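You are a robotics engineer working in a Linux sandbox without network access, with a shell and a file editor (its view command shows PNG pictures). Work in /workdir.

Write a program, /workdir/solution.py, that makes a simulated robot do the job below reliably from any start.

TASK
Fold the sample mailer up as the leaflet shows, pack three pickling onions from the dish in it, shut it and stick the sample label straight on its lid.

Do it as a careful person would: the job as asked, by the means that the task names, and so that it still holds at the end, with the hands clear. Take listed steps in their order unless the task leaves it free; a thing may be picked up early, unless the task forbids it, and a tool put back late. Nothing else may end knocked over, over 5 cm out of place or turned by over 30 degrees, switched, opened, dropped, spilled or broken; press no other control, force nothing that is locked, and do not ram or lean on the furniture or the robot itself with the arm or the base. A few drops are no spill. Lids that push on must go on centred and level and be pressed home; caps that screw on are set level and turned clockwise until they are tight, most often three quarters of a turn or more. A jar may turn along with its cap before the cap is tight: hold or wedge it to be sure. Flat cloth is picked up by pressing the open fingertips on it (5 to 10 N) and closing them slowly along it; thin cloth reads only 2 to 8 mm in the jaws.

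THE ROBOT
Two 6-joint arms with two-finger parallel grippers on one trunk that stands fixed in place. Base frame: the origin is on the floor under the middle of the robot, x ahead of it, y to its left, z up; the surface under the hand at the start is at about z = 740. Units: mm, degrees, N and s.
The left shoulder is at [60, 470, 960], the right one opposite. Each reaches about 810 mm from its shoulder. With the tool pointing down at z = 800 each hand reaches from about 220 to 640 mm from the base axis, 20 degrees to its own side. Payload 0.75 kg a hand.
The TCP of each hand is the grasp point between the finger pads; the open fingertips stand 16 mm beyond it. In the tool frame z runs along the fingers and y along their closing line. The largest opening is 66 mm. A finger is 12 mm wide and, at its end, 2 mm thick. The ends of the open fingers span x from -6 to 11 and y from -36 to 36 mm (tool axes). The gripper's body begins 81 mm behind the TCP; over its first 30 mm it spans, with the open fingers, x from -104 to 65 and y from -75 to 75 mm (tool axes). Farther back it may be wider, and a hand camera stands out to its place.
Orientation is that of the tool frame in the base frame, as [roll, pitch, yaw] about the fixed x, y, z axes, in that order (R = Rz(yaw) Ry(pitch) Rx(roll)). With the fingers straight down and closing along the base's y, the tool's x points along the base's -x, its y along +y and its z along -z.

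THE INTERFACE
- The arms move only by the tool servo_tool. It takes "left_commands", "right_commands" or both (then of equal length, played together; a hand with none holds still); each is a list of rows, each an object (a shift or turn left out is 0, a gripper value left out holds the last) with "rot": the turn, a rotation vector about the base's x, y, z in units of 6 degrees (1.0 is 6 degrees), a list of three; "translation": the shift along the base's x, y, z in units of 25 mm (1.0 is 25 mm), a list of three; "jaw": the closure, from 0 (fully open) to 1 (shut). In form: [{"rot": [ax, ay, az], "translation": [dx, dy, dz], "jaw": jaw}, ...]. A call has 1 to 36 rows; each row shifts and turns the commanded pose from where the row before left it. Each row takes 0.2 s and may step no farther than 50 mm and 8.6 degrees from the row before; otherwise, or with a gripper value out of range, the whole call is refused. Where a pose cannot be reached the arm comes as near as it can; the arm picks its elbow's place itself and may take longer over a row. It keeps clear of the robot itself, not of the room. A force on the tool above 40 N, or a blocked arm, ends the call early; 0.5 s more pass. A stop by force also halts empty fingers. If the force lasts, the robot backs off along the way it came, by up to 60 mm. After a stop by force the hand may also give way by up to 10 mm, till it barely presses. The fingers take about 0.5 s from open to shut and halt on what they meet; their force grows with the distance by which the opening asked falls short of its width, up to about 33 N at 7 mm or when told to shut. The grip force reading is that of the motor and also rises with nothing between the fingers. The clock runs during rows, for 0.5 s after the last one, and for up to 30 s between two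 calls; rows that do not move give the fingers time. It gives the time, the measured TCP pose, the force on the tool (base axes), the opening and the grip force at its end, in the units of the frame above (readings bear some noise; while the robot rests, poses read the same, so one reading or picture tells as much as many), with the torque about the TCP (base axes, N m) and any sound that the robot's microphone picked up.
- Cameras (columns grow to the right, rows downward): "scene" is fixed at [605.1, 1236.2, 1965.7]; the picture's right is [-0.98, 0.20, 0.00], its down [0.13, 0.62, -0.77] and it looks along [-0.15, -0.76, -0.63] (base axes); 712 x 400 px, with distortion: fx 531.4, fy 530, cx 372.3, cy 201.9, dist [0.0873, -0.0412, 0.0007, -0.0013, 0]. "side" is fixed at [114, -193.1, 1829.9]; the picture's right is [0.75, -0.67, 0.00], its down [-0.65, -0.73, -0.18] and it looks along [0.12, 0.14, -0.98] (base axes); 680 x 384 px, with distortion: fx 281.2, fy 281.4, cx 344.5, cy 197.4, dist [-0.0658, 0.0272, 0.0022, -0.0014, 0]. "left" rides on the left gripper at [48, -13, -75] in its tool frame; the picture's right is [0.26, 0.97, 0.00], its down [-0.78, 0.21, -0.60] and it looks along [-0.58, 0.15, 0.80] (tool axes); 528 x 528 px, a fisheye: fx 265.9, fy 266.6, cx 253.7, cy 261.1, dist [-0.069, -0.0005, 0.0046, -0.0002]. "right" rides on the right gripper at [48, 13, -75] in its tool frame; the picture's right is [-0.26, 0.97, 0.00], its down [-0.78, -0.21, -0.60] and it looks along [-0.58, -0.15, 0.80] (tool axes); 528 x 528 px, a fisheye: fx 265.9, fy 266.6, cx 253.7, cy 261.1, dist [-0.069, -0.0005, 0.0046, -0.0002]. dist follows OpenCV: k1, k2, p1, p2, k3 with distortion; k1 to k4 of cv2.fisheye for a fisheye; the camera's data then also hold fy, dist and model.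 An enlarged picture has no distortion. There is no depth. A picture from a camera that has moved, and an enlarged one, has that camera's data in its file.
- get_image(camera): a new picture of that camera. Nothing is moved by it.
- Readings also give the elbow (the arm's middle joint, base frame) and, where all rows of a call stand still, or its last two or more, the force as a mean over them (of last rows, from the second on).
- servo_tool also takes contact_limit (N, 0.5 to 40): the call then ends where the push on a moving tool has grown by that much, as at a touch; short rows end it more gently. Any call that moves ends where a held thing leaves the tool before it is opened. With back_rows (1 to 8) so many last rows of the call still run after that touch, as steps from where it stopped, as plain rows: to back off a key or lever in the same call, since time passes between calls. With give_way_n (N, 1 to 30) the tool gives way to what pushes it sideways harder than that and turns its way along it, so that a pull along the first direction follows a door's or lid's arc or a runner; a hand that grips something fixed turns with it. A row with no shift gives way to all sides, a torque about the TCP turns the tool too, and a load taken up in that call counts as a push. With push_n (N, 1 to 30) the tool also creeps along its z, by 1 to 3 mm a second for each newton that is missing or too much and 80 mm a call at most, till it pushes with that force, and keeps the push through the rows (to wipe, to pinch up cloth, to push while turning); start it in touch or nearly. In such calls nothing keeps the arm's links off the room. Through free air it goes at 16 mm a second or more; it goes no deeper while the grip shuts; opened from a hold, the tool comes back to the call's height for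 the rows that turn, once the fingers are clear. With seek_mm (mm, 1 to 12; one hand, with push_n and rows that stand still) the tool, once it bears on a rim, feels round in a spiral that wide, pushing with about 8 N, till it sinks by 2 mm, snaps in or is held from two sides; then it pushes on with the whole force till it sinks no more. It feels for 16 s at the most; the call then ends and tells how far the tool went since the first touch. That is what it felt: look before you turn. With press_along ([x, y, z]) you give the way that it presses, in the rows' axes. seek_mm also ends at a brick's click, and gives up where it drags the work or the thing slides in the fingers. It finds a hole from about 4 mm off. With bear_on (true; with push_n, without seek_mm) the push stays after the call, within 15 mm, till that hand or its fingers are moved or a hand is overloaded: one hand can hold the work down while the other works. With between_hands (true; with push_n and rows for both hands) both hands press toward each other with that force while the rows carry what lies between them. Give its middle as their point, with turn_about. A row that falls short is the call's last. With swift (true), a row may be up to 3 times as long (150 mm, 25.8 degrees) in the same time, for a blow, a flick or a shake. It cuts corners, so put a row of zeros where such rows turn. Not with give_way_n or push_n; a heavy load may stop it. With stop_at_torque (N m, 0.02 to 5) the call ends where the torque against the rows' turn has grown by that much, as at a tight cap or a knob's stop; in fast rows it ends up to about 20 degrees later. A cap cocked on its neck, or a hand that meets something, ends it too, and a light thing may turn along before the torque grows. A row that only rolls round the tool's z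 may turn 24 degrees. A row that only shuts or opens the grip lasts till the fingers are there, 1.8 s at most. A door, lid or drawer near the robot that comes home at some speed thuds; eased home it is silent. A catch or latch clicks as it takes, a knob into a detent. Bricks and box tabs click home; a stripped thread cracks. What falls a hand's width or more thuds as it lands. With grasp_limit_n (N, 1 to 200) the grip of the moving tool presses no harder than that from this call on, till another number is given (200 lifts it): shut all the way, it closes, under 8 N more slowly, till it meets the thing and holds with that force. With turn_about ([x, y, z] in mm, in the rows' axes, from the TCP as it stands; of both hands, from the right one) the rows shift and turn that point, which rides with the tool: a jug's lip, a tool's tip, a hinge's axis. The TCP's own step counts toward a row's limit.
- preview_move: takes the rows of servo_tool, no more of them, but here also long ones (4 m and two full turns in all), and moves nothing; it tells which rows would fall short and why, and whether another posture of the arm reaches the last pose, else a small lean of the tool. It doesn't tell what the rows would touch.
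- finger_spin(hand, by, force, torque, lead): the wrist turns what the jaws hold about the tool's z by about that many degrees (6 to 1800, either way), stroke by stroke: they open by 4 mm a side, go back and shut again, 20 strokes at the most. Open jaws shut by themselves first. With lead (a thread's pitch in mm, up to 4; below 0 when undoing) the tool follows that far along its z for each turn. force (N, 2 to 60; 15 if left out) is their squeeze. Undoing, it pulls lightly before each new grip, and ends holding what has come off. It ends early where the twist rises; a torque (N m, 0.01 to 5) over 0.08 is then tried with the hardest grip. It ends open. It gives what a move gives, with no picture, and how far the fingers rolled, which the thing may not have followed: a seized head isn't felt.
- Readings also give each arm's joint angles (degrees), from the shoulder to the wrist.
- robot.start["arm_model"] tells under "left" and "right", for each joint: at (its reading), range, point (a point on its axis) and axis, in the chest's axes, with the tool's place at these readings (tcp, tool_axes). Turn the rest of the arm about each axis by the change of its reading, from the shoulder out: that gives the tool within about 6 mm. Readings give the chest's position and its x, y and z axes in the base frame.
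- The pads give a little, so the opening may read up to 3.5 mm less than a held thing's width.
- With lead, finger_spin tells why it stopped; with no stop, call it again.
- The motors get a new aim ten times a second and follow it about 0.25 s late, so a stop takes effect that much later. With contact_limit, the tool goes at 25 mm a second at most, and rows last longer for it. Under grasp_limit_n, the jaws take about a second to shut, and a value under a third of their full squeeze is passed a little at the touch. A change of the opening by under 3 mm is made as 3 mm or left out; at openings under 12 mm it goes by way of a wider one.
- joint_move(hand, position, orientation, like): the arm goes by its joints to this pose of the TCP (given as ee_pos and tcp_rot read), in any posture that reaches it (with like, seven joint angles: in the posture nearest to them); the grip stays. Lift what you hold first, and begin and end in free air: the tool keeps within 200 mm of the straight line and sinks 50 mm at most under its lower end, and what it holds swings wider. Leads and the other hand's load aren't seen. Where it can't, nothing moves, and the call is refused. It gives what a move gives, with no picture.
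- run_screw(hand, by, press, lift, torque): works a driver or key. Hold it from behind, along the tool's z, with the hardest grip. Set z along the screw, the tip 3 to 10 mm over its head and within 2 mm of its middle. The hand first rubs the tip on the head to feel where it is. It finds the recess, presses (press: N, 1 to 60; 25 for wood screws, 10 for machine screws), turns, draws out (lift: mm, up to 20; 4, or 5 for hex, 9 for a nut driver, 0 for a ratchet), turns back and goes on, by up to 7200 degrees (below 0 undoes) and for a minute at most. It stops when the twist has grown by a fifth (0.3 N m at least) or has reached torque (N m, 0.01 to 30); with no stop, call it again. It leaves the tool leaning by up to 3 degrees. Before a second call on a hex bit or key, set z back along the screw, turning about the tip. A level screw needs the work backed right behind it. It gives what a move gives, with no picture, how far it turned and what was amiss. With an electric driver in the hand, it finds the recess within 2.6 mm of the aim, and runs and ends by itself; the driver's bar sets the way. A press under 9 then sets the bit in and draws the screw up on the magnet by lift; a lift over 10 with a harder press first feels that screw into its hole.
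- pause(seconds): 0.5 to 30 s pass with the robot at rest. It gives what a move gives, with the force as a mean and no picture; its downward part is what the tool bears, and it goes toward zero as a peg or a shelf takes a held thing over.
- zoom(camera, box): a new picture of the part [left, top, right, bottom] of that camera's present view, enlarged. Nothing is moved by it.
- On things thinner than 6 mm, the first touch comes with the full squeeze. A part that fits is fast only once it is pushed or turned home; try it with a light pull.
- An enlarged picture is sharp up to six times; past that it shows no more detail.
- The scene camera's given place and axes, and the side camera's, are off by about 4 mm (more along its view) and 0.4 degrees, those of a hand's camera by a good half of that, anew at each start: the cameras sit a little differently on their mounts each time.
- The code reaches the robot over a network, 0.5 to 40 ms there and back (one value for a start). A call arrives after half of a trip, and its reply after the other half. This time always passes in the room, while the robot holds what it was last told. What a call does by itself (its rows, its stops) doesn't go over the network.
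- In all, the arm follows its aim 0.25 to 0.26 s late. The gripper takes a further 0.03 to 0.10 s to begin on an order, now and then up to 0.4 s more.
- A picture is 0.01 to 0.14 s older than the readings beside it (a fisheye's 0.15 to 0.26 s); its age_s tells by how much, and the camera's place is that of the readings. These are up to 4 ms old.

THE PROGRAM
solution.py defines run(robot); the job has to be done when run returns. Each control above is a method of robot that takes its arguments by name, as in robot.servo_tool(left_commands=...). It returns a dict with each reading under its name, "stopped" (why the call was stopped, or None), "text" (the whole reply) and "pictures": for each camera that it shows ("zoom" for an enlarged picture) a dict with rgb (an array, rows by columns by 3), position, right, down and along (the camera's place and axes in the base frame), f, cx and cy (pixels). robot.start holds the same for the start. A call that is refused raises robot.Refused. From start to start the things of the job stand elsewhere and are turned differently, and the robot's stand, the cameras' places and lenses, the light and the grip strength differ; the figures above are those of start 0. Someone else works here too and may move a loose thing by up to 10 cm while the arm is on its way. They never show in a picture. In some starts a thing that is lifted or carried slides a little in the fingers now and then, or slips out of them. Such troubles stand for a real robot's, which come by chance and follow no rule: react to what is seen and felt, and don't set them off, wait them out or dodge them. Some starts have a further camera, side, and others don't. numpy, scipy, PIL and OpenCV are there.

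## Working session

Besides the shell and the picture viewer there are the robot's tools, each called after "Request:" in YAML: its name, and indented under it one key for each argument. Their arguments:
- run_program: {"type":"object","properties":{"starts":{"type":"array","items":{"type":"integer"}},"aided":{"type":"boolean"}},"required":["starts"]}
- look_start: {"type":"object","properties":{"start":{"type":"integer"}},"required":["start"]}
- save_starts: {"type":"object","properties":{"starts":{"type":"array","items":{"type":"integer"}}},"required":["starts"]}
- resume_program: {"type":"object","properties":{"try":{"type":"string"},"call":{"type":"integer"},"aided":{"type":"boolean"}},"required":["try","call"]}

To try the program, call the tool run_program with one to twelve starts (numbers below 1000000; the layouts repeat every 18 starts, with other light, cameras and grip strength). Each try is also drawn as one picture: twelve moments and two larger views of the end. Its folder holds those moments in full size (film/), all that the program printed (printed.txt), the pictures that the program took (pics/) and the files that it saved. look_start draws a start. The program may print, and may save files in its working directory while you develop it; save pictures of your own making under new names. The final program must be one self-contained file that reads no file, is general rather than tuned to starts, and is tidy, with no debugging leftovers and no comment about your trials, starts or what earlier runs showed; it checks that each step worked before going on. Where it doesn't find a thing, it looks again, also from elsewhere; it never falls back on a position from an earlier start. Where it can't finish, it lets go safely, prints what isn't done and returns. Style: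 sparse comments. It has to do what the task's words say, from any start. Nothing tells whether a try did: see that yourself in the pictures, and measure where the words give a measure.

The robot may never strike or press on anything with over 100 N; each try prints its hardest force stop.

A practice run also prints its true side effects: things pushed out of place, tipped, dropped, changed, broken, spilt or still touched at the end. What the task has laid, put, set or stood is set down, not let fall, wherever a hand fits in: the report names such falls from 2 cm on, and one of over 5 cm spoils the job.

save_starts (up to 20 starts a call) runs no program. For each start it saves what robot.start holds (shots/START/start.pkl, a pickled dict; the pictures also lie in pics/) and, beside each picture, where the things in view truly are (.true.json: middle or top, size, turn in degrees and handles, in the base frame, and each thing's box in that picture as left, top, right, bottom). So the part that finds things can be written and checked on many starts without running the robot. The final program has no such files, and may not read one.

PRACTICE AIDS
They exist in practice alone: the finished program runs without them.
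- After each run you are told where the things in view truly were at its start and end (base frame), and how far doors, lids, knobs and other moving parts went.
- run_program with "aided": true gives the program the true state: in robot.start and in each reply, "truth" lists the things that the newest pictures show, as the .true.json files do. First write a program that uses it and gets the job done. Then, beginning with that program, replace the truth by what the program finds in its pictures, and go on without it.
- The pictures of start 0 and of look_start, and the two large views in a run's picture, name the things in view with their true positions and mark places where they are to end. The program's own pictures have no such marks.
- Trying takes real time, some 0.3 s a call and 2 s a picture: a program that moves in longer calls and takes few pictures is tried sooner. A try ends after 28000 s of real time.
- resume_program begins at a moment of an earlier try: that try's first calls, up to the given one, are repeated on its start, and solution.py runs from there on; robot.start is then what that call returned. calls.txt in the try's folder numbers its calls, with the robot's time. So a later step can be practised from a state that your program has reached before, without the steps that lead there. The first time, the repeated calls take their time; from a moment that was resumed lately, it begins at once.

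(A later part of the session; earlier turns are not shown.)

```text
truly, parts that move: sample mailer left inner wall turns from 90 (shut) to 0 (open) degrees: 0 at the start, -0.2 to 109.2 on the way, 89.2 at the end; sample mailer right outer wall turns from 90 (shut) to 0 (open) degrees: -0 at the start, -0.8 to 90.4 on the way, 89.6 at the end; sample mailer front wall turns from 90 (shut) to 0 (open) degrees: 0 at the start, 0 to 154.6 on the way, 89.2 at the end; sample mailer left wall top turns from 90 (shut) to 0 (open) degrees: 0 at the start, -0.8 to 99.6 on the way, 90.2 at the end; sample mailer right front ear turns from 90 (shut) to 0 (open) degrees: -0 at the start, -50.1 to 160.8 on the way, 89.5 at the end; sample mailer back wall turns from 90 (shut) to 0 (open) degrees: -0 at the start, -0 to 104 on the way, 91.2 at the end; sample mailer right wall top turns from 90 (shut) to 0 (open) degrees: 0 at the start, 0 to 99.6 on the way, 91.8 at the end; sample mailer right back ear turns from 90 (shut) to 0 (open) degrees: 0 at the start, -42.3 to 154.8 on the way, 89.5 at the end

start 201: the program ran to its end; ended at 1390 s after 1088 calls; force stops 1, the hardest at 40 N; side effects: none; picture: runs/145_start201/film.png
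truly, at the start (base frame, mm): sample mailer middle [292.0, -5.0, 741.0], turned -128.0 degrees; pickling onion middle [365.0, 387.0, 763.0], turned 42.0 degrees; sample mailer inside top [295.0, -7.0, 743.0], turned -128.0 degrees; pickling onion middle [420.0, 334.0, 765.0], turned 42.0 degrees; pickling onion middle [467.0, 274.0, 764.0], turned 42.0 degrees; sample label middle [290.0, -420.0, 815.0], turned -82.0 degrees; sample mailer back wall middle [363.0, -59.0, 741.0], turned to -0.0 degrees (shut 90.0, open 0.0); sample mailer front wall middle [222.0, 50.0, 741.0], turned to 0.0 degrees (shut 90.0, open 0.0); sample mailer right outer wall middle [212.0, -108.0, 741.0], turned to -0.0 degrees (shut 90.0, open 0.0); sample mailer right back ear middle [288.0, -153.0, 741.0], turned to 0.0 degrees (shut 90.0, open 0.0); sample mailer right front ear middle [149.0, -46.0, 741.0], turned to -0.0 degrees (shut 90.0, open 0.0); sample mailer right wall top middle [190.0, -136.0, 741.0], turned to 0.0 degrees (shut 90.0, open 0.0); sample mailer left outer wall middle [373.0, 99.0, 741.0], turned to -0.0 degrees (shut 90.0, open 0.0); sample mailer left back ear middle [435.0, 36.0, 741.0], turned to 0.0 degrees (shut 90.0, open 0.0); sample mailer lid middle [432.0, -113.0, 741.0], turned to -0.0 degrees (shut 90.0, open 0.0); sample mailer left front ear middle [297.0, 144.0, 741.0], turned to -0.0 degrees (shut 90.0, open 0.0)
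truly, at the end (base frame, mm): sample mailer middle [389.0, -31.0, 741.0], turned -85.0 degrees; pickling onion middle [401.0, 24.0, 763.0], turned -179.0 degrees; sample mailer inside top [393.0, -31.0, 743.0], turned -85.0 degrees; pickling onion middle [403.0, -80.0, 764.0], turned -174.0 degrees; pickling onion middle [373.0, -29.0, 762.0], turned -175.0 degrees; sample label middle [394.0, -49.0, 806.0], turned -85.0 degrees; sample mailer left wall top middle [380.0, 63.0, 806.0], turned to 90.6 degrees (shut 90.0, open 0.0); sample mailer right wall top middle [397.0, -126.0, 807.0], turned to 89.5 degrees (shut 90.0, open 0.0); sample mailer left outer wall middle [380.0, 67.0, 774.0], turned to 89.6 degrees (shut 90.0, open 0.0); sample mailer right outer wall middle [398.0, -130.0, 774.0], turned to 89.6 degrees (shut 90.0, open 0.0); sample mailer left inner wall middle [380.0, 60.0, 774.0], turned to 88.8 degrees (shut 90.0, open 0.0); sample mailer left lid wing middle [382.0, 50.0, 781.0], turned to 102.4 degrees (shut 90.0, open 0.0); sample mailer right inner wall middle [397.0, -122.0, 775.0], turned to 89.9 degrees (shut 90.0, open 0.0); sample mailer left front ear middle [348.0, 60.0, 773.0], turned to 89.5 degrees (shut 90.0, open 0.0); sample mailer right lid wing middle [397.0, -112.0, 781.0], turned to 103.1 degrees (shut 90.0, open 0.0); dish middle [416.0, 330.0, 749.0], turned 42.0 degrees
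truly, parts that move: sample mailer back wall turns from 90 (shut) to 0 (open) degrees: -0 at the start, -0 to 103.5 on the way, 91.2 at the end; sample mailer front wall turns from 90 (shut) to 0 (open) degrees: 0 at the start, 0 to 152.4 on the way, 89.2 at the end; sample mailer right outer wall turns from 90 (shut) to 0 (open) degrees: -0 at the start, -0.4 to 90.4 on the way, 89.6 at the end; sample mailer right back ear turns from 90 (shut) to 0 (open) degrees: 0 at the start, -66.3 to 164.7 on the way, 89.5 at the end; sample mailer right front ear turns from 90 (shut) to 0 (open) degrees: -0 at the start, -43.5 to 165.3 on the way, 89.5 at the end; sample mailer right wall top turns from 90 (shut) to 0 (open) degrees: 0 at the start, 0 to 99.6 on the way, 89.5 at the end; sample mailer left outer wall turns from 90 (shut) to 0 (open) degrees: -0 at the start, -0 to 90.4 on the way, 89.6 at the end; sample mailer left back ear turns from 90 (shut) to 0 (open) degrees: 0 at the start, -66.3 to 159.5 on the way, 89.5 at the end

start 202: the program ran to its end; ended at 1542 s after 1250 calls; force stops 2, the hardest at 40 N; side effects: none; picture: runs/145_start202/film.png
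truly, at the start (base frame, mm): sample mailer middle [253.0, -23.0, 741.0], turned -101.0 degrees; pickling onion middle [357.0, 408.0, 764.0], turned 164.0 degrees; sample mailer inside top [257.0, -23.0, 743.0], turned -101.0 degrees; pickling onion middle [313.0, 262.0, 763.0], turned 164.0 degrees; pickling onion middle [330.0, 337.0, 765.0], turned 164.0 degrees; sample label middle [316.0, -431.0, 815.0], turned -84.0 degrees; dish middle [335.0, 335.0, 749.0], turned 164.0 degrees; sample mailer back wall middle [341.0, -39.0, 741.0], turned to -0.0 degrees (shut 90.0, open 0.0); sample mailer left inner wall middle [290.0, 176.0, 741.0], turned to 0.0 degrees (shut 90.0, open 0.0); sample mailer right back ear middle [317.0, -157.0, 741.0], turned to 0.0 degrees (shut 90.0, open 0.0); sample mailer right outer wall middle [229.0, -151.0, 741.0], turned to -0.0 degrees (shut 90.0, open 0.0); sample mailer left wall top middle [284.0, 141.0, 741.0], turned to 0.0 degrees (shut 90.0, open 0.0); sample mailer right wall top middle [223.0, -187.0, 741.0], turned to 0.0 degrees (shut 90.0, open 0.0); sample mailer left back ear middle [361.0, 79.0, 741.0], turned to 0.0 degrees (shut 90.0, open 0.0); sample mailer front wall middle [166.0, -6.0, 741.0], turned to 0.0 degrees (shut 90.0, open 0.0); sample mailer lid middle [427.0, -55.0, 741.0], turned to -0.0 degrees (shut 90.0, open 0.0)
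truly, at the end (base frame, mm): sample mailer middle [384.0, -30.0, 741.0], turned -88.0 degrees; pickling onion middle [402.0, 23.0, 762.0], turned 3.0 degrees; sample mailer inside top [388.0, -30.0, 743.0], turned -88.0 degrees; pickling onion middle [410.0, -80.0, 764.0], turned 4.0 degrees; pickling onion middle [376.0, -30.0, 763.0], turned 3.0 degrees; sample label middle [344.0, -428.0, 815.0], turned -84.0 degrees; sample mailer left wall top middle [381.0, 65.0, 806.0], turned to 90.9 degrees (shut 90.0, open 0.0); sample mailer right wall top middle [387.0, -125.0, 806.0], turned to 90.7 degrees (shut 90.0, open 0.0); sample mailer left outer wall middle [381.0, 68.0, 774.0], turned to 89.6 degrees (shut 90.0, open 0.0); sample mailer right outer wall middle [387.0, -129.0, 774.0], turned to 89.6 degrees (shut 90.0, open 0.0); sample mailer left inner wall middle [382.0, 61.0, 774.0], turned to 88.5 degrees (shut 90.0, open 0.0); sample mailer right inner wall middle [387.0, -121.0, 774.0], turned to 88.6 degrees (shut 90.0, open 0.0); sample mailer left lid wing middle [383.0, 52.0, 781.0], turned to 102.4 degrees (shut 90.0, open 0.0); sample mailer left front ear middle [350.0, 64.0, 773.0], turned to 89.5 degrees (shut 90.0, open 0.0); sample mailer right lid wing middle [388.0, -112.0, 781.0], turned to 103.1 degrees (shut 90.0, open 0.0); label feeder middle [354.0, -427.0, 777.0], turned -84.0 degrees
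truly, parts that move: sample mailer back wall turns from 90 (shut) to 0 (open) degrees: -0 at the start, -0 to 104.4 on the way, 91.2 at the end; sample mailer left inner wall turns from 90 (shut) to 0 (open) degrees: 0 at the start, -1.1 to 108.6 on the way, 88.5 at the end; sample mailer right back ear turns from 90 (shut) to 0 (open) degrees: 0 at the start, -42.7 to 160.4 on the way, 89.5 at the end; sample mailer right outer wall turns from 90 (shut) to 0 (open) degrees: -0 at the start, -0.8 to 90.5 on the way, 89.6 at the end; sample mailer left wall top turns from 90 (shut) to 0 (open) degrees: 0 at the start, -1 to 99.4 on the way, 90.9 at the end; sample mailer right wall top turns from 90 (shut) to 0 (open) degrees: 0 at the start, 0 to 98.1 on the way, 90.7 at the end; sample mailer left back ear turns from 90 (shut) to 0 (open) degrees: 0 at the start, -42.7 to 161.6 on the way, 89.5 at the end; sample mailer front wall turns from 90 (shut) to 0 (open) degrees: 0 at the start, 0 to 155.1 on the way, 89.2 at the end
Not done: sticking on the label (there is no label on the feeder).

start 203: the program ran to its end; ended at 1097 s after 852 calls; force stops 5, the hardest at 40 N; side effects: none; picture: runs/145_start203/film.png
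truly, at the start (base frame, mm): sample mailer middle [247.0, 22.0, 741.0], turned -97.0 degrees; pickling onion middle [288.0, 322.0, 764.0], turned -112.0 degrees; sample mailer inside top [251.0, 21.0, 743.0], turned -97.0 degrees; pickling onion middle [428.0, 264.0, 763.0], turned -112.0 degrees; pickling onion middle [356.0, 289.0, 765.0], turned -112.0 degrees; sample label middle [278.0, -434.0, 815.0], turned -52.0 degrees; dish middle [358.0, 293.0, 749.0], turned -112.0 degrees; sample mailer right back ear middle [319.0, -109.0, 741.0], turned to 0.0 degrees (shut 90.0, open 0.0); sample mailer back wall middle [336.0, 10.0, 741.0], turned to -0.0 degrees (shut 90.0, open 0.0); sample mailer right lid wing middle [408.0, -111.0, 741.0], turned to 0.0 degrees (shut 90.0, open 0.0); sample mailer lid middle [422.0, -1.0, 741.0], turned to -0.0 degrees (shut 90.0, open 0.0); sample mailer right outer wall middle [230.0, -108.0, 741.0], turned to -0.0 degrees (shut 90.0, open 0.0); sample mailer left inner wall middle [273.0, 222.0, 741.0], turned to 0.0 degrees (shut 90.0, open 0.0); sample mailer right wall top middle [226.0, -144.0, 741.0], turned to 0.0 degrees (shut 90.0, open 0.0); sample mailer left wall top middle [268.0, 187.0, 741.0], turned to 0.0 degrees (shut 90.0, open 0.0); sample mailer tuck flap middle [505.0, -12.0, 741.0], turned to -0.0 degrees (shut 90.0, open 0.0)
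truly, at the end (base frame, mm): sample mailer middle [375.0, -60.0, 741.0], turned -87.0 degrees; pickling onion middle [288.0, 322.0, 764.0], turned -112.0 degrees; sample mailer inside top [379.0, -60.0, 743.0], turned -87.0 degrees; pickling onion middle [428.0, 265.0, 763.0], turned -112.0 degrees; pickling onion middle [356.0, 289.0, 765.0], turned -112.0 degrees; sample label middle [278.0, -434.0, 815.0], turned -52.0 degrees; sample mailer left lid wing middle [430.0, 54.0, 862.0], turned to -0.1 degrees (shut 90.0, open 0.0); sample mailer right lid wing middle [442.0, -168.0, 862.0], turned to -1.2 degrees (shut 90.0, open 0.0); sample mailer right inner wall middle [384.0, -262.0, 742.0], turned to -0.1 degrees (shut 90.0, open 0.0); sample mailer left wall top middle [370.0, 35.0, 807.0], turned to 77.1 degrees (shut 90.0, open 0.0); sample mailer right wall top middle [383.0, -227.0, 742.0], turned to 0.2 degrees (shut 90.0, open 0.0); sample mailer left back ear middle [403.0, 36.0, 774.0], turned to 89.5 degrees (shut 90.0, open 0.0); sample mailer left outer wall middle [370.0, 38.0, 774.0], turned to 89.7 degrees (shut 90.0, open 0.0); sample mailer right back ear middle [412.0, -154.0, 774.0], turned to 88.2 degrees (shut 90.0, open 0.0); sample mailer right outer wall middle [381.0, -191.0, 742.0], turned to 0.1 degrees (shut 90.0, open 0.0); sample mailer left inner wall middle [370.0, 31.0, 776.0], turned to 102.1 degrees (shut 90.0, open 0.0)
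truly, parts that move: sample mailer right back ear turns from 90 (shut) to 0 (open) degrees: 0 at the start, -58.1 to 163.7 on the way, 88.2 at the end; sample mailer back wall turns from 90 (shut) to 0 (open) degrees: -0 at the start, -0 to 103.7 on the way, 87.7 at the end; sample mailer right lid wing turns from 90 (shut) to 0 (open) degrees: 0 at the start, -7.5 to 24.6 on the way, -1.2 at the end; sample mailer lid turns from 90 (shut) to 0 (open) degrees: -0 at the start, -9.7 to 6.7 on the way, 0 at the end; sample mailer right outer wall turns from 90 (shut) to 0 (open) degrees: -0 at the start, -0.1 to 1 on the way, 0.1 at the end; sample mailer left inner wall turns from 90 (shut) to 0 (open) degrees: 0 at the start, 0 to 110.5 on the way, 102.1 at the end; sample mailer right wall top turns from 90 (shut) to 0 (open) degrees: 0 at the start, 0 to 1.1 on the way, 0.2 at the end; sample mailer left wall top turns from 90 (shut) to 0 (open) degrees: 0 at the start, -0.8 to 82.6 on the way, 77.1 at the end
Not done: folding the mailer, packing the onions, shutting the lid, sticking on the label (it did not hold).

start 205: the program ran to its end; ended at 348 s after 325 calls; force stops 0; side effects: none; picture: runs/145_start205/film.png
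truly, at the start (base frame, mm): sample mailer middle [338.0, -23.0, 741.0], turned -60.0 degrees; pickling onion middle [272.0, 278.0, 764.0], turned -90.0 degrees; sample mailer inside top [341.0, -21.0, 743.0], turned -60.0 degrees; pickling onion middle [348.0, 272.0, 765.0], turned -90.0 degrees; pickling onion middle [424.0, 277.0, 763.0], turned -90.0 degrees; sample label middle [338.0, -425.0, 815.0], turned -69.0 degrees; sample mailer front wall middle [261.0, -67.0, 741.0], turned to 0.0 degrees (shut 90.0, open 0.0); sample mailer right outer wall middle [403.0, -136.0, 741.0], turned to -0.0 degrees (shut 90.0, open 0.0); sample mailer right front ear middle [322.0, -170.0, 741.0], turned to -0.0 degrees (shut 90.0, open 0.0); sample mailer back wall middle [415.0, 22.0, 741.0], turned to -0.0 degrees (shut 90.0, open 0.0); sample mailer right wall top middle [421.0, -167.0, 741.0], turned to 0.0 degrees (shut 90.0, open 0.0); sample mailer right back ear middle [473.0, -83.0, 741.0], turned to 0.0 degrees (shut 90.0, open 0.0); sample mailer right inner wall middle [439.0, -198.0, 741.0], turned to 0.0 degrees (shut 90.0, open 0.0); sample mailer left front ear middle [202.0, 37.0, 741.0], turned to -0.0 degrees (shut 90.0, open 0.0); sample mailer left outer wall middle [272.0, 91.0, 741.0], turned to -0.0 degrees (shut 90.0, open 0.0); dish middle [348.0, 277.0, 749.0], turned -90.0 degrees
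truly, at the end (base frame, mm): sample mailer middle [282.0, 8.0, 747.0], turned -91.0 degrees; pickling onion middle [272.0, 285.0, 764.0], turned -92.0 degrees; sample mailer inside top [286.0, 8.0, 748.0], turned -91.0 degrees; pickling onion middle [347.0, 278.0, 765.0], turned -92.0 degrees; pickling onion middle [424.0, 280.0, 763.0], turned -92.0 degrees; sample label middle [338.0, -425.0, 815.0], turned -69.0 degrees; dish middle [348.0, 283.0, 749.0], turned -92.0 degrees; sample mailer left inner wall middle [285.0, 209.0, 758.0], turned to 1.7 degrees (shut 90.0, open 0.0); sample mailer right inner wall middle [280.0, -194.0, 745.0], turned to 0.4 degrees (shut 90.0, open 0.0); sample mailer right back ear middle [369.0, -113.0, 742.0], turned to 1.0 degrees (shut 90.0, open 0.0); sample mailer left wall top middle [284.0, 174.0, 754.0], turned to 1.8 degrees (shut 90.0, open 0.0); sample mailer left back ear middle [371.0, 127.0, 746.0], turned to 0.0 degrees (shut 90.0, open 0.0); sample mailer right wall top middle [281.0, -159.0, 744.0], turned to 0.5 degrees (shut 90.0, open 0.0); sample mailer right lid wing middle [458.0, -99.0, 758.0], turned to 42.9 degrees (shut 90.0, open 0.0); sample mailer left outer wall middle [284.0, 139.0, 751.0], turned to 3.1 degrees (shut 90.0, open 0.0); sample mailer right outer wall middle [281.0, -123.0, 744.0], turned to 1.0 degrees (shut 90.0, open 0.0)
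truly, parts that move: sample mailer front wall turns from 90 (shut) to 0 (open) degrees: 0 at the start, 0 to 0.3 on the way, 0.2 at the end; sample mailer right outer wall turns from 90 (shut) to 0 (open) degrees: -0 at the start, -0 to 2.5 on the way, 1 at the end; sample mailer right front ear turns from 90 (shut) to 0 (open) degrees: -0 at the start, -0 to 1 on the way, 1 at the end; sample mailer back wall turns from 90 (shut) to 0 (open) degrees: -0 at the start, -0 to 2.7 on the way, 2.7 at the end; sample mailer right wall top turns from 90 (shut) to 0 (open) degrees: 0 at the start, 0 to 0.5 on the way, 0.5 at the end; sample mailer right back ear turns from 90 (shut) to 0 (open) degrees: 0 at the start, -0.1 to 1.3 on the way, 1 at the end; sample mailer right inner wall turns from 90 (shut) to 0 (open) degrees: 0 at the start, 0 to 0.8 on the way, 0.4 at the end; sample mailer left front ear turns from 90 (shut) to 0 (open) degrees: -0 at the start, -1 to 0.2 on the way, -1 at the end
Not done: folding the mailer, packing the onions, shutting the lid, sticking on the label (the finger missed the lid).

start 208: the program ran to its end; ended at 1073 s after 840 calls; force stops 0; side effects: none; picture: runs/145_start208/film.png
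truly, at the start (base frame, mm): sample mailer middle [266.0, 9.0, 741.0], turned -54.0 degrees; pickling onion middle [441.0, 388.0, 763.0], turned -84.0 degrees; sample mailer inside top [269.0, 11.0, 743.0], turned -54.0 degrees; pickling onion middle [365.0, 375.0, 765.0], turned -84.0 degrees; pickling onion middle [290.0, 372.0, 764.0], turned -84.0 degrees; sample label middle [277.0, -361.0, 815.0], turned -92.0 degrees; dish middle [365.0, 380.0, 749.0], turned -84.0 degrees; sample mailer left lid wing middle [345.0, 202.0, 741.0], turned to 0.0 degrees (shut 90.0, open 0.0); sample mailer left back ear middle [267.0, 157.0, 741.0], turned to 0.0 degrees (shut 90.0, open 0.0); sample mailer right outer wall middle [342.0, -98.0, 741.0], turned to -0.0 degrees (shut 90.0, open 0.0); sample mailer front wall middle [193.0, -43.0, 741.0], turned to 0.0 degrees (shut 90.0, open 0.0); sample mailer back wall middle [338.0, 61.0, 741.0], turned to -0.0 degrees (shut 90.0, open 0.0); sample mailer tuck flap middle [477.0, 160.0, 741.0], turned to -0.0 degrees (shut 90.0, open 0.0); sample mailer right front ear middle [264.0, -140.0, 741.0], turned to -0.0 degrees (shut 90.0, open 0.0); sample mailer right back ear middle [407.0, -38.0, 741.0], turned to 0.0 degrees (shut 90.0, open 0.0); sample mailer right wall top middle [363.0, -127.0, 741.0], turned to 0.0 degrees (shut 90.0, open 0.0)
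truly, at the end (base frame, mm): sample mailer middle [386.0, 63.0, 741.0], turned -92.0 degrees; pickling onion middle [441.0, 388.0, 763.0], turned -84.0 degrees; sample mailer inside top [390.0, 62.0, 743.0], turned -92.0 degrees; pickling onion middle [365.0, 375.0, 765.0], turned -84.0 degrees; pickling onion middle [290.0, 372.0, 764.0], turned -84.0 degrees; sample label middle [277.0, -361.0, 815.0], turned -92.0 degrees; sample mailer right lid wing middle [442.0, -50.0, 862.0], turned to 4.3 degrees (shut 90.0, open 0.0); sample mailer left lid wing middle [451.0, 172.0, 862.0], turned to 0.0 degrees (shut 90.0, open 0.0); sample mailer right inner wall middle [382.0, -95.0, 780.0], turned to 7.5 degrees (shut 90.0, open 0.0); sample mailer left wall top middle [389.0, 158.0, 807.0], turned to 88.5 degrees (shut 90.0, open 0.0); sample mailer right wall top middle [382.0, -101.0, 745.0], turned to 92.4 degrees (shut 90.0, open 0.0); sample mailer left outer wall middle [389.0, 161.0, 774.0], turned to 89.6 degrees (shut 90.0, open 0.0); sample mailer right back ear middle [416.0, -35.0, 774.0], turned to 85.8 degrees (shut 90.0, open 0.0); sample mailer left back ear middle [422.0, 157.0, 774.0], turned to 89.5 degrees (shut 90.0, open 0.0); sample mailer left inner wall middle [389.0, 154.0, 775.0], turned to 90.8 degrees (shut 90.0, open 0.0); sample mailer left front ear middle [357.0, 159.0, 774.0], turned to 89.5 degrees (shut 90.0, open 0.0)
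truly, parts that move: sample mailer left lid wing turns from 90 (shut) to 0 (open) degrees: 0 at the start, 0 to 0.2 on the way, 0 at the end; sample mailer left back ear turns from 90 (shut) to 0 (open) degrees: 0 at the start, -47.1 to 163 on the way, 89.5 at the end; sample mailer right outer wall turns from 90 (shut) to 0 (open) degrees: -0 at the start, -3.8 to 10.9 on the way, -0 at the end; sample mailer front wall turns from 90 (shut) to 0 (open) degrees: 0 at the start, 0 to 153.7 on the way, 87.7 at the end; sample mailer back wall turns from 90 (shut) to 0 (open) degrees: -0 at the start, -0 to 104.4 on the way, 88 at the end; sample mailer tuck flap turns from 90 (shut) to 0 (open) degrees: -0 at the start, -0 to 0.1 on the way, 0.1 at the end; sample mailer right front ear turns from 90 (shut) to 0 (open) degrees: -0 at the start, -48.8 to 144.5 on the way, 80 at the end; sample mailer right back ear turns from 90 (shut) to 0 (open) degrees: 0 at the start, -47.1 to 158.9 on the way, 85.8 at the end
Not done: folding the mailer, packing the onions, shutting the lid, sticking on the label (a side wall has not rolled over).

start 209: the program ran to its end; ended at 1299 s after 1022 calls; force stops 1, the hardest at 40 N; side effects: none; picture: runs/145_start209/film.png
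truly, at the start (base frame, mm): sample mailer middle [288.0, 25.0, 741.0], turned -72.0 degrees; pickling onion middle [439.0, 284.0, 763.0], turned -105.0 degrees; sample mailer inside top [292.0, 27.0, 743.0], turned -72.0 degrees; pickling onion middle [293.0, 324.0, 764.0], turned -105.0 degrees; pickling onion middle [364.0, 299.0, 765.0], turned -105.0 degrees; sample label middle [257.0, -368.0, 815.0], turned -108.0 degrees; sample mailer right outer wall middle [329.0, -99.0, 741.0], turned to -0.0 degrees (shut 90.0, open 0.0); sample mailer right back ear middle [409.0, -62.0, 741.0], turned to 0.0 degrees (shut 90.0, open 0.0); sample mailer right wall top middle [340.0, -133.0, 741.0], turned to 0.0 degrees (shut 90.0, open 0.0); sample mailer right inner wall middle [351.0, -167.0, 741.0], turned to 0.0 degrees (shut 90.0, open 0.0); sample mailer back wall middle [373.0, 53.0, 741.0], turned to -0.0 degrees (shut 90.0, open 0.0); sample mailer right front ear middle [242.0, -116.0, 741.0], turned to -0.0 degrees (shut 90.0, open 0.0); dish middle [366.0, 304.0, 749.0], turned -105.0 degrees; sample mailer right lid wing middle [490.0, -26.0, 741.0], turned to 0.0 degrees (shut 90.0, open 0.0); sample mailer front wall middle [204.0, -2.0, 741.0], turned to 0.0 degrees (shut 90.0, open 0.0); sample mailer lid middle [456.0, 80.0, 741.0], turned to -0.0 degrees (shut 90.0, open 0.0)
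truly, at the end (base frame, mm): sample mailer middle [393.0, -30.0, 741.0], turned -88.0 degrees; pickling onion middle [411.0, 24.0, 762.0], turned -177.0 degrees; sample mailer inside top [397.0, -30.0, 743.0], turned -88.0 degrees; pickling onion middle [409.0, -80.0, 764.0], turned -177.0 degrees; pickling onion middle [381.0, -31.0, 763.0], turned -176.0 degrees; sample label middle [381.0, -49.0, 807.0], turned -88.0 degrees; sample mailer right wall top middle [396.0, -125.0, 806.0], turned to 93.8 degrees (shut 90.0, open 0.0); sample mailer right outer wall middle [396.0, -128.0, 774.0], turned to 89.6 degrees (shut 90.0, open 0.0); sample mailer left wall top middle [391.0, 65.0, 806.0], turned to 91.0 degrees (shut 90.0, open 0.0); sample mailer right front ear middle [364.0, -126.0, 773.0], turned to 89.5 degrees (shut 90.0, open 0.0); sample mailer right inner wall middle [396.0, -121.0, 774.0], turned to 85.6 degrees (shut 90.0, open 0.0); sample mailer right lid wing middle [397.0, -111.0, 781.0], turned to 103.1 degrees (shut 90.0, open 0.0); sample mailer left outer wall middle [391.0, 69.0, 774.0], turned to 89.6 degrees (shut 90.0, open 0.0); sample mailer left inner wall middle [391.0, 62.0, 774.0], turned to 88.4 degrees (shut 90.0, open 0.0); sample mailer left lid wing middle [392.0, 52.0, 781.0], turned to 102.5 degrees (shut 90.0, open 0.0); sample mailer left front ear middle [359.0, 65.0, 773.0], turned to 89.5 degrees (shut 90.0, open 0.0)
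truly, parts that move: sample mailer right outer wall turns from 90 (shut) to 0 (open) degrees: -0 at the start, -0.6 to 90.4 on the way, 89.6 at the end; sample mailer right back ear turns from 90 (shut) to 0 (open) degrees: 0 at the start, -56.4 to 157.1 on the way, 89.5 at the end; sample mailer right wall top turns from 90 (shut) to 0 (open) degrees: 0 at the start, 0 to 99.6 on the way, 93.8 at the end; sample mailer right inner wall turns from 90 (shut) to 0 (open) degrees: 0 at the start, -0.1 to 105.4 on the way, 85.6 at the end; sample mailer back wall turns from 90 (shut) to 0 (open) degrees: -0 at the start, -0 to 102.6 on the way, 91 at the end; sample mailer right front ear turns from 90 (shut) to 0 (open) degrees: -0 at the start, -43.9 to 163 on the way, 89.5 at the end; sample mailer right lid wing turns from 90 (shut) to 0 (open) degrees: 0 at the start, -2.3 to 172 on the way, 103.1 at the end; sample mailer front wall turns from 90 (shut) to 0 (open) degrees: 0 at the start, 0 to 152.4 on the way, 89.3 at the end
Not done: sticking on the label (the controller broke the call off; the robot may have moved).

start 210: the program ran to its end; ended at 1349 s after 1047 calls; force stops 2, the hardest at 47 N; side effects: none; picture: runs/145_start210/film.png
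truly, at the start (base frame, mm): sample mailer middle [316.0, -47.0, 741.0], turned -95.0 degrees; pickling onion middle [337.0, 317.0, 765.0], turned 68.0 degrees; sample mailer inside top [320.0, -47.0, 743.0], turned -95.0 degrees; pickling onion middle [406.0, 285.0, 764.0], turned 68.0 degrees; pickling onion middle [265.0, 341.0, 763.0], turned 68.0 degrees; sample label middle [273.0, -409.0, 815.0], turned -108.0 degrees; sample mailer right outer wall middle [305.0, -177.0, 741.0], turned to -0.0 degrees (shut 90.0, open 0.0); sample mailer back wall middle [405.0, -55.0, 741.0], turned to -0.0 degrees (shut 90.0, open 0.0); sample mailer right back ear middle [393.0, -174.0, 741.0], turned to 0.0 degrees (shut 90.0, open 0.0); sample mailer right wall top middle [301.0, -213.0, 741.0], turned to 0.0 degrees (shut 90.0, open 0.0); sample mailer front wall middle [228.0, -39.0, 741.0], turned to 0.0 degrees (shut 90.0, open 0.0); sample mailer right front ear middle [218.0, -159.0, 741.0], turned to -0.0 degrees (shut 90.0, open 0.0); sample mailer right inner wall middle [298.0, -248.0, 741.0], turned to 0.0 degrees (shut 90.0, open 0.0); dish middle [335.0, 313.0, 749.0], turned 68.0 degrees; sample mailer right lid wing middle [482.0, -173.0, 741.0], turned to 0.0 degrees (shut 90.0, open 0.0); sample mailer lid middle [492.0, -62.0, 741.0], turned to -0.0 degrees (shut 90.0, open 0.0)
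truly, at the end (base frame, mm): sample mailer middle [388.0, -31.0, 741.0], turned -81.0 degrees; pickling onion middle [401.0, 22.0, 763.0], turned 11.0 degrees; sample mailer inside top [392.0, -31.0, 743.0], turned -81.0 degrees; pickling onion middle [423.0, -80.0, 764.0], turned 16.0 degrees; pickling onion middle [373.0, -34.0, 762.0], turned -170.0 degrees; sample label middle [381.0, -53.0, 805.0], turned -80.0 degrees; sample mailer left wall top middle [373.0, 63.0, 806.0], turned to 92.5 degrees (shut 90.0, open 0.0); sample mailer right wall top middle [403.0, -125.0, 806.0], turned to 93.8 degrees (shut 90.0, open 0.0); sample mailer left outer wall middle [372.0, 66.0, 774.0], turned to 89.6 degrees (shut 90.0, open 0.0); sample mailer right outer wall middle [404.0, -129.0, 774.0], turned to 89.6 degrees (shut 90.0, open 0.0); sample mailer left inner wall middle [373.0, 59.0, 774.0], turned to 86.8 degrees (shut 90.0, open 0.0); sample mailer right front ear middle [372.0, -130.0, 773.0], turned to 89.5 degrees (shut 90.0, open 0.0); sample mailer left lid wing middle [376.0, 50.0, 781.0], turned to 102.4 degrees (shut 90.0, open 0.0); sample mailer right inner wall middle [402.0, -122.0, 774.0], turned to 85.6 degrees (shut 90.0, open 0.0); sample mailer right lid wing middle [402.0, -112.0, 781.0], turned to 103.1 degrees (shut 90.0, open 0.0); dish middle [335.0, 313.0, 749.0], turned 68.0 degrees
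truly, parts that move: sample mailer right outer wall turns from 90 (shut) to 0 (open) degrees: -0 at the start, -0.7 to 90.5 on the way, 89.6 at the end; sample mailer back wall turns from 90 (shut) to 0 (open) degrees: -0 at the start, -0 to 104.5 on the way, 91.2 at the end; sample mailer right back ear turns from 90 (shut) to 0 (open) degrees: 0 at the start, -61.8 to 162.9 on the way, 89.5 at the end; sample mailer right wall top turns from 90 (shut) to 0 (open) degrees: 0 at the start, 0 to 99 on the way, 93.8 at the end; sample mailer front wall turns from 90 (shut) to 0 (open) degrees: 0 at the start, 0 to 154.8 on the way, 89.2 at the end; sample mailer right front ear turns from 90 (shut) to 0 (open) degrees: -0 at the start, -50.9 to 161.3 on the way, 89.5 at the end; sample mailer right inner wall turns from 90 (shut) to 0 (open) degrees: 0 at the start, -0.1 to 105.5 on the way, 85.6 at the end; sample mailer right lid wing turns from 90 (shut) to 0 (open) degrees: 0 at the start, -2.4 to 172 on the way, 103.1 at the end

start 213: the program ran to its end; ended at 1290 s after 996 calls; force stops 0; side effects: none; picture: runs/145_start213/film.png
truly, at the start (base frame, mm): sample mailer middle [329.0, 24.0, 741.0], turned -114.0 degrees; pickling onion middle [259.0, 331.0, 764.0], turned -97.0 degrees; sample mailer inside top [332.0, 22.0, 743.0], turned -114.0 degrees; pickling onion middle [333.0, 317.0, 765.0], turned -97.0 degrees; pickling onion middle [410.0, 313.0, 763.0], turned -97.0 degrees; sample label middle [319.0, -430.0, 815.0], turned -53.0 degrees; dish middle [334.0, 322.0, 749.0], turned -97.0 degrees; sample mailer right outer wall middle [275.0, -95.0, 741.0], turned to -0.0 degrees (shut 90.0, open 0.0); sample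 mailer right wall top middle [260.0, -128.0, 741.0], turned to 0.0 degrees (shut 90.0, open 0.0); sample mailer right front ear middle [199.0, -49.0, 741.0], turned to -0.0 degrees (shut 90.0, open 0.0); sample mailer right back ear middle [359.0, -121.0, 741.0], turned to 0.0 degrees (shut 90.0, open 0.0); sample mailer left inner wall middle [412.0, 208.0, 741.0], turned to 0.0 degrees (shut 90.0, open 0.0); sample mailer front wall middle [248.0, 61.0, 741.0], turned to 0.0 degrees (shut 90.0, open 0.0); sample mailer right inner wall middle [246.0, -160.0, 741.0], turned to 0.0 degrees (shut 90.0, open 0.0); sample mailer back wall middle [410.0, -13.0, 741.0], turned to -0.0 degrees (shut 90.0, open 0.0); sample mailer left wall top middle [397.0, 176.0, 741.0], turned to 0.0 degrees (shut 90.0, open 0.0)
truly, at the end (base frame, mm): sample mailer middle [398.0, -25.0, 741.0], turned -82.0 degrees; pickling onion middle [410.0, 31.0, 762.0], turned -173.0 degrees; sample mailer inside top [402.0, -24.0, 743.0], turned -82.0 degrees; pickling onion middle [426.0, -76.0, 764.0], turned -171.0 degrees; pickling onion middle [387.0, -26.0, 763.0], turned 9.0 degrees; sample label middle [394.0, -43.0, 806.0], turned -82.0 degrees; sample mailer left wall top middle [385.0, 69.0, 806.0], turned to 92.5 degrees (shut 90.0, open 0.0); sample mailer right wall top middle [411.0, -119.0, 806.0], turned to 93.9 degrees (shut 90.0, open 0.0); sample mailer left outer wall middle [385.0, 73.0, 774.0], turned to 89.6 degrees (shut 90.0, open 0.0); sample mailer right outer wall middle [412.0, -122.0, 774.0], turned to 89.6 degrees (shut 90.0, open 0.0); sample mailer left inner wall middle [386.0, 66.0, 774.0], turned to 86.8 degrees (shut 90.0, open 0.0); sample mailer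 left lid wing middle [388.0, 56.0, 781.0], turned to 102.4 degrees (shut 90.0, open 0.0); sample mailer right inner wall middle [411.0, -115.0, 774.0], turned to 85.4 degrees (shut 90.0, open 0.0); sample mailer right lid wing middle [410.0, -105.0, 781.0], turned to 103.1 degrees (shut 90.0, open 0.0); sample mailer left front ear middle [354.0, 65.0, 773.0], turned to 89.5 degrees (shut 90.0, open 0.0); label feeder middle [349.0, -406.0, 777.0], turned -53.0 degrees
truly, parts that move: sample mailer right outer wall turns from 90 (shut) to 0 (open) degrees: -0 at the start, -0.3 to 90.4 on the way, 89.6 at the end; sample mailer right wall top turns from 90 (shut) to 0 (open) degrees: 0 at the start, 0 to 99.7 on the way, 93.9 at the end; sample mailer right front ear turns from 90 (shut) to 0 (open) degrees: -0 at the start, -51.1 to 160.5 on the way, 89.5 at the end; sample mailer right back ear turns from 90 (shut) to 0 (open) degrees: 0 at the start, -40.5 to 157.5 on the way, 89.5 at the end; sample mailer left inner wall turns from 90 (shut) to 0 (open) degrees: 0 at the start, -0.7 to 109.1 on the way, 86.8 at the end; sample mailer front wall turns from 90 (shut) to 0 (open) degrees: 0 at the start, 0 to 154.7 on the way, 89.2 at the end; sample mailer right inner wall turns from 90 (shut) to 0 (open) degrees: 0 at the start, -0.1 to 105.9 on the way, 85.4 at the end; sample mailer back wall turns from 90 (shut) to 0 (open) degrees: -0 at the start, -0 to 103.6 on the way, 91.2 at the end

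start 214: the program ran to its end; ended at 1307 s after 1034 calls; force stops 1, the hardest at 40 N; side effects: none; picture: runs/145_start214/film.png
truly, at the start (base frame, mm): sample mailer middle [251.0, -28.0, 741.0], turned -77.0 degrees; pickling onion middle [300.0, 266.0, 763.0], turned 99.0 degrees; sample mailer inside top [255.0, -27.0, 743.0], turned -77.0 degrees; pickling onion middle [374.0, 282.0, 765.0], turned 99.0 degrees; pickling onion middle [450.0, 288.0, 764.0], turned 99.0 degrees; sample label middle [319.0, -439.0, 815.0], turned -66.0 degrees; dish middle [375.0, 277.0, 749.0], turned 99.0 degrees; sample mailer back wall middle [338.0, -7.0, 741.0], turned to -0.0 degrees (shut 90.0, open 0.0); sample mailer right outer wall middle [281.0, -155.0, 741.0], turned to -0.0 degrees (shut 90.0, open 0.0); sample mailer right back ear middle [364.0, -124.0, 741.0], turned to 0.0 degrees (shut 90.0, open 0.0); sample mailer front wall middle [165.0, -49.0, 741.0], turned to 0.0 degrees (shut 90.0, open 0.0); sample mailer right wall top middle [290.0, -190.0, 741.0], turned to 0.0 degrees (shut 90.0, open 0.0); sample mailer right front ear middle [194.0, -165.0, 741.0], turned to -0.0 degrees (shut 90.0, open 0.0); sample mailer lid middle [422.0, 13.0, 741.0], turned to -0.0 degrees (shut 90.0, open 0.0); sample mailer left outer wall middle [220.0, 99.0, 741.0], turned to -0.0 degrees (shut 90.0, open 0.0); sample mailer left back ear middle [308.0, 109.0, 741.0], turned to 0.0 degrees (shut 90.0, open 0.0)
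truly, at the end (base frame, mm): sample mailer middle [394.0, -28.0, 741.0], turned -85.0 degrees; pickling onion middle [414.0, 27.0, 762.0], turned 6.0 degrees; sample mailer inside top [398.0, -28.0, 743.0], turned -85.0 degrees; pickling onion middle [427.0, -83.0, 764.0], turned 9.0 degrees; pickling onion middle [383.0, -32.0, 763.0], turned 5.0 degrees; sample label middle [388.0, -48.0, 806.0], turned -85.0 degrees; sample mailer left wall top middle [386.0, 67.0, 807.0], turned to 87.8 degrees (shut 90.0, open 0.0); sample mailer right wall top middle [403.0, -123.0, 806.0], turned to 93.6 degrees (shut 90.0, open 0.0); sample mailer left outer wall middle [385.0, 70.0, 774.0], turned to 89.6 degrees (shut 90.0, open 0.0); sample mailer left inner wall middle [386.0, 63.0, 775.0], turned to 91.6 degrees (shut 90.0, open 0.0); sample mailer left lid wing middle [388.0, 54.0, 781.0], turned to 102.4 degrees (shut 90.0, open 0.0); sample mailer right outer wall middle [404.0, -126.0, 774.0], turned to 89.6 degrees (shut 90.0, open 0.0); dish middle [375.0, 277.0, 749.0], turned 99.0 degrees; sample mailer right inner wall middle [403.0, -119.0, 774.0], turned to 85.7 degrees (shut 90.0, open 0.0); sample mailer right lid wing middle [403.0, -111.0, 780.0], turned to 99.5 degrees (shut 90.0, open 0.0); label feeder middle [354.0, -424.0, 777.0], turned -66.0 degrees
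truly, parts that move: sample mailer back wall turns from 90 (shut) to 0 (open) degrees: -0 at the start, -0 to 103.3 on the way, 91.2 at the end; sample mailer right outer wall turns from 90 (shut) to 0 (open) degrees: -0 at the start, -0.4 to 90.4 on the way, 89.6 at the end; sample mailer right back ear turns from 90 (shut) to 0 (open) degrees: 0 at the start, -42.1 to 162.2 on the way, 89.5 at the end; sample mailer front wall turns from 90 (shut) to 0 (open) degrees: 0 at the start, 0 to 155.4 on the way, 89.2 at the end; sample mailer right wall top turns from 90 (shut) to 0 (open) degrees: 0 at the start, 0 to 99.6 on the way, 93.6 at the end; sample mailer right front ear turns from 90 (shut) to 0 (open) degrees: -0 at the start, -52.9 to 165.7 on the way, 89.5 at the end; sample mailer lid turns from 90 (shut) to 0 (open) degrees: -0 at the start, -5.1 to 91.5 on the way, 91.2 at the end; sample mailer left outer wall turns from 90 (shut) to 0 (open) degrees: -0 at the start, -0.1 to 90.4 on the way, 89.6 at the end
```

```bash
cd /workdir; for s in 198 199 200 201 202 203 205 208 209 210 213 214; do echo "--$s: $(grep "^==" runs/145_start$s/log.txt | awk '{print $3}' | uniq -c | awk '$1>1{printf "%s×%s ",$2,$1}') $(grep TIMES runs/145_start$s/log.txt | cut -c1-150)"; grep -h "TROUBLE\|JAM\|GAVE" runs/145_start$s/log.txt | cut -c1-170; done
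```

```text
--198: raise_front×2 pack_one×3  TIMES 1718 cpu 81 {'servo_tool': (734, 1351), 'get_image': (185, 149), 'zoom': (122, 79), 'pause': (10, 32), 'preview_move': (2, 2)}
TROUBLE weak look 815.8 [-8.5 33.9 23.2]
TROUBLE weak look 817.2 [-68.1   1.2  -0.8]
--199: raise_front×2 pack_one×3  TIMES 1776 cpu 90 {'servo_tool': (798, 1379), 'get_image': (207, 164), 'zoom': (144, 92), 'pause': (8, 26), 'preview_move': (2, 0)}
TROUBLE weak look 746.7 [-68.9  -1.1   5.4]
TROUBLE weak look 871.9 [-48.   -0.3   5.6]
--200: raise_front×2 pack_one×3  TIMES 1561 cpu 77 {'servo_tool': (707, 1215), 'get_image': (189, 152), 'zoom': (126, 83), 'pause': (8, 21), 'preview_move': (2, 0)}
--201: square_back×2 pack_one×3  TIMES 1757 cpu 83 {'servo_tool': (738, 1378), 'get_image': (199, 163), 'zoom': (136, 90), 'pause': (8, 25), 'preview_move': (2, 0)}
TROUBLE weak look 764.0 [-77.   40.3   2.2]
--202: raise_front×2 side_wallL×2 pack_one×3 lower_lid×2 place_label×4  TIMES 1920 cpu 97 {'servo_tool': (832, 1483), 'get_image': (233, 185), 'zoom': (164, 101), 'pause': (14, 38), 'preview_move': (2, 0)}
TROUBLE a side wall won't come off the table side_wall>loosen
TROUBLE there is no label on the feeder place_label>take_label>find_label
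TROUBLE there is no label on the feeder place_label>take_label>find_label
TROUBLE there is no label on the feeder place_label>take_label>find_label
GAVE UP there is no label on the feeder stick>attempt
--203: raise_front×2 square_back×2 side_wallL×4  TIMES 1281 cpu 77 {'servo_tool': (599, 996), 'get_image': (130, 110), 'zoom': (112, 74), 'pause': (6, 10)}
TROUBLE weak look 856.6 [-69.4   0.9  -1.8]
GAVE UP it did not hold fold>attempt
--205: raise_back×3  TIMES 429 cpu 32 {'servo_tool': (200, 277), 'get_image': (68, 65), 'zoom': (50, 35), 'pause': (2, 4)}
TROUBLE the finger missed the lid raise_back>lift_back
TROUBLE the finger missed the lid raise_back>lift_back
TROUBLE the finger missed the lid raise_back>lift_back
GAVE UP the finger missed the lid fold>attempt
--208: raise_front×2 side_wallR×4  TIMES 1298 cpu 87 {'servo_tool': (555, 972), 'get_image': (144, 117), 'zoom': (126, 80), 'pause': (10, 16)}
TROUBLE a side wall has not rolled over side_wall>roll>tuck_in
TROUBLE a side wall has not rolled over side_wall>roll>tuck_in
TROUBLE a side wall has not rolled over side_wall>roll>tuck_in
TROUBLE a side wall has not rolled over side_wall>roll>tuck_in
GAVE UP a side wall has not rolled over fold>attempt
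--209: square_back×2 pack_one×3  TIMES 3449 cpu 79 {'servo_tool': (695, 2456), 'get_image': (185, 203), 'zoom': (126, 103), 'pause': (8, 29), 'preview_move': (2, 0)}
TROUBLE weak look 604.3 [-79.4 -11.9  -1.8]
JAM
GAVE UP the controller broke the call off; the robot may have moved stick>attempt>place_label>park>cross>swing>play>f>call>_answer
--210: raise_front×2 square_back×2 pack_one×3  TIMES 1704 cpu 74 {'servo_tool': (725, 1361), 'get_image': (185, 152), 'zoom': (122, 83), 'pause': (8, 24), 'preview_move': (2, 0)}
--213: raise_front×2 pack_one×3  TIMES 1598 cpu 76 {'servo_tool': (680, 1246), 'get_image': (181, 151), 'zoom': (118, 79), 'pause': (10, 25), 'preview_move': (2, 0)}
--214: raise_front×2 pack_one×3  TIMES 1602 cpu 81 {'servo_tool': (696, 1236), 'get_image': (193, 157), 'zoom': (130, 86), 'pause': (8, 24), 'preview_move': (2, 0)}
TROUBLE weak look 815.0 [-67.5  -2.2   0.2]
```

```bash
cd /workdir && tail -32 runs/145_start209/log.txt | cut -c1-220; tail -8 runs/145_start209/calls.txt | cut -c1-300
```

```text
arc 68 [-3.1 -1.   1.9] w40 g1.4 l66 t114 b91 f90 w103 w103 at [400, -24, -89] 
arc 71 [-3.1  4.4  7.3] w54 g1.3 l64 t105 b91 f89 w102 w103 at [399, -25, -89] 
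arc 75 [-1.1  3.3  3. ] w65 g1.6 l71 t103 b91 f89 w102 w103 at [398, -26, -89] 
arc 83 [-1.6  3.9  2.8] w65 g0.7 l80 t98 b91 f89 w102 w103 at [398, -26, -89] 
arc 92 [-1.9  4.1  3.3] w65 g0.4 l89 t91 b91 f89 w102 w103 at [398, -26, -89] 
   touch press 7 [(array([ 0.1,  0.8, 10.7]), np.float64(0.2))]
home [ 0.1  0.8 10.7] l91 t88 b91 f89 w102 w103 at [398, -26, -89] 
look59 find_mailer [391 -29 -89] err [-2.7  1.1  0.5] sup 502 lid=85/nan~1 wingR=99/103~8 wingL=103/102~8
== 14 place_label
saved s14 t 1219.0
bring shut [380. -34. -90.] [ 8. 10.  4.]
label [ 255.7 -365.   -18. ] 0.9
label [ 256.2 -367.6  -18. ] 0.9
stance 16 -2.8
   touch right [ 6.8  2.1  0.7 -1.2 -1.4] xy [ 2.1 -0.5] [-5.4  0.7 16.7]
   touch press 3 [(array([ 3.4,  3.3, -5.4]), np.float64(-0.4))]
  label push [ 0.9 -1.1  0. ] 64.3 [(array([2.8, 0.5, 5. ]), -90, 17, [815.0, 824.0])] 
  label half [-1.2  0.1  0.2] 64.3 [(array([ 4. , -0.2, 14. ]), -90, 19, [815.0, 842.0])] 
  label curl [-0.6  0.  -0. ] 64.3 [(array([ 9.1,  0.4, 20. ]), -90, 31, [815.0, 856.0])] 
  label shut [1.4 0.5 0.1] 0.0 [(array([13.2,  0.7, 19. ]), -90, 13, [815.0, 852.0])] 
  label off [-0.2  1.1  1.2] 0.0 [(array([56.9, -0.9, 97. ]), -90, 74, [868.0, 956.0])] 
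look60 lay_label [391 -30 -88] err [-3.1  0.1  0.7] sup 324 wingR=90/103 wingL=90/102
  label lay [-0.7 -0.3  0.8] 0.0 [(array([18. , -2.4, 83. ]), -1, 22, [806.0, 841.0])] 
   touch left [7.4 4.4 4.1] xy [ 1.4 -2.3] [-7.2  7.   6.3]
   touch press 6 [(array([ 4.6, -4.7,  9.4]), np.float64(0.5))]
  label pulled [0.6 0.3 1.2] 20.1 [(array([ 18.8, -10.4,  67. ]), 0, 3, [806.0, 808.0])] 
GAVE UP the controller broke the call off; the robot may have moved stick>attempt>place_label>park>cross>swing>play>f>call>_answer
look61 withdraw [390 -28 -88] err [-3.4  1.8  0.1] sup 329 wingR=90/103 wingL=90/102
TIMES 3449 cpu 79 {'servo_tool': (695, 2456), 'get_image': (185, 203), 'zoom': (126, 103), 'pause': (8, 29), 'preview_move': (2, 0)}
END t 1298.2
  label end [-15.9 -18.7 -17.6] 36.0 [(array([20.5, -9.4, 67. ]), 0, 1, [805.0, 808.0])] 
{'at': (393.0, -30.0, 741.0, -88.0, 0), 'tilt': 0, 'innerL': 88.4, 'innerR': 85.5, 'backearL': 89.5, 'wingL': 102.5, 'topL': 91.0, 'topR': 93.8, 'outerL': 89.6, 'frontearR': 89.5, 'outerR': 89.6, 'back': 91.0, 'backearR'
1014 1295.0 s get_image
1015 1296.3 s servo_tool
1016 1298.2 s servo_tool
1017 1298.3 s get_image
1018 1298.3 s get_image
1019 1298.3 s get_image
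1020 1298.4 s zoom
1021 1298.5 s zoom
```

```bash
cd /workdir && sed -n 1000,1021p runs/145_start209/calls.txt | cut -c1-200; ls runs/145_start209 runs/145_start209/snap; cat runs/145_start209/printed.txt | tail -5; ls runs/145_start209/pics | tail -12
```

```text
1000 1278.4 s servo_tool
1001 1281.8 s servo_tool
1002 1281.8 s get_image
1003 1281.8 s get_image
1004 1281.8 s get_image
1005 1282.8 s servo_tool
1006 1283.7 s servo_tool
1007 1290.6 s servo_tool
1008 1291.9 s servo_tool
1009 1293.5 s servo_tool
1010 1294.8 s servo_tool
1011 1294.8 s zoom
1012 1294.9 s zoom
1013 1294.9 s get_image
1014 1295.0 s get_image
1015 1296.3 s servo_tool
1016 1298.2 s servo_tool
1017 1298.3 s get_image
1018 1298.3 s get_image
1019 1298.3 s get_image
1020 1298.4 s zoom
1021 1298.5 s zoom
runs/145_start209:
calls.txt
film
film.png
log.txt
looks
pics
printed.txt
s1.pkl
s10.pkl
s11.pkl
s12.pkl
s13.pkl
s14.pkl
s2.pkl
s3.pkl
s4.pkl
s5.pkl
s6.pkl
s7.pkl
s8.pkl
s9.pkl
snap
solution.py

runs/145_start209/snap:
001_end_scene.png
002_end_side.png
Not done: sticking on the label (the controller broke the call off; the robot may have moved).
969_left.json
969_left.png
970_right.json
970_right.png
995_zoom.json
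995_zoom.png
996_zoom.json
996_zoom.png
997_left.json
997_left.png
998_right.json
998_right.png
```

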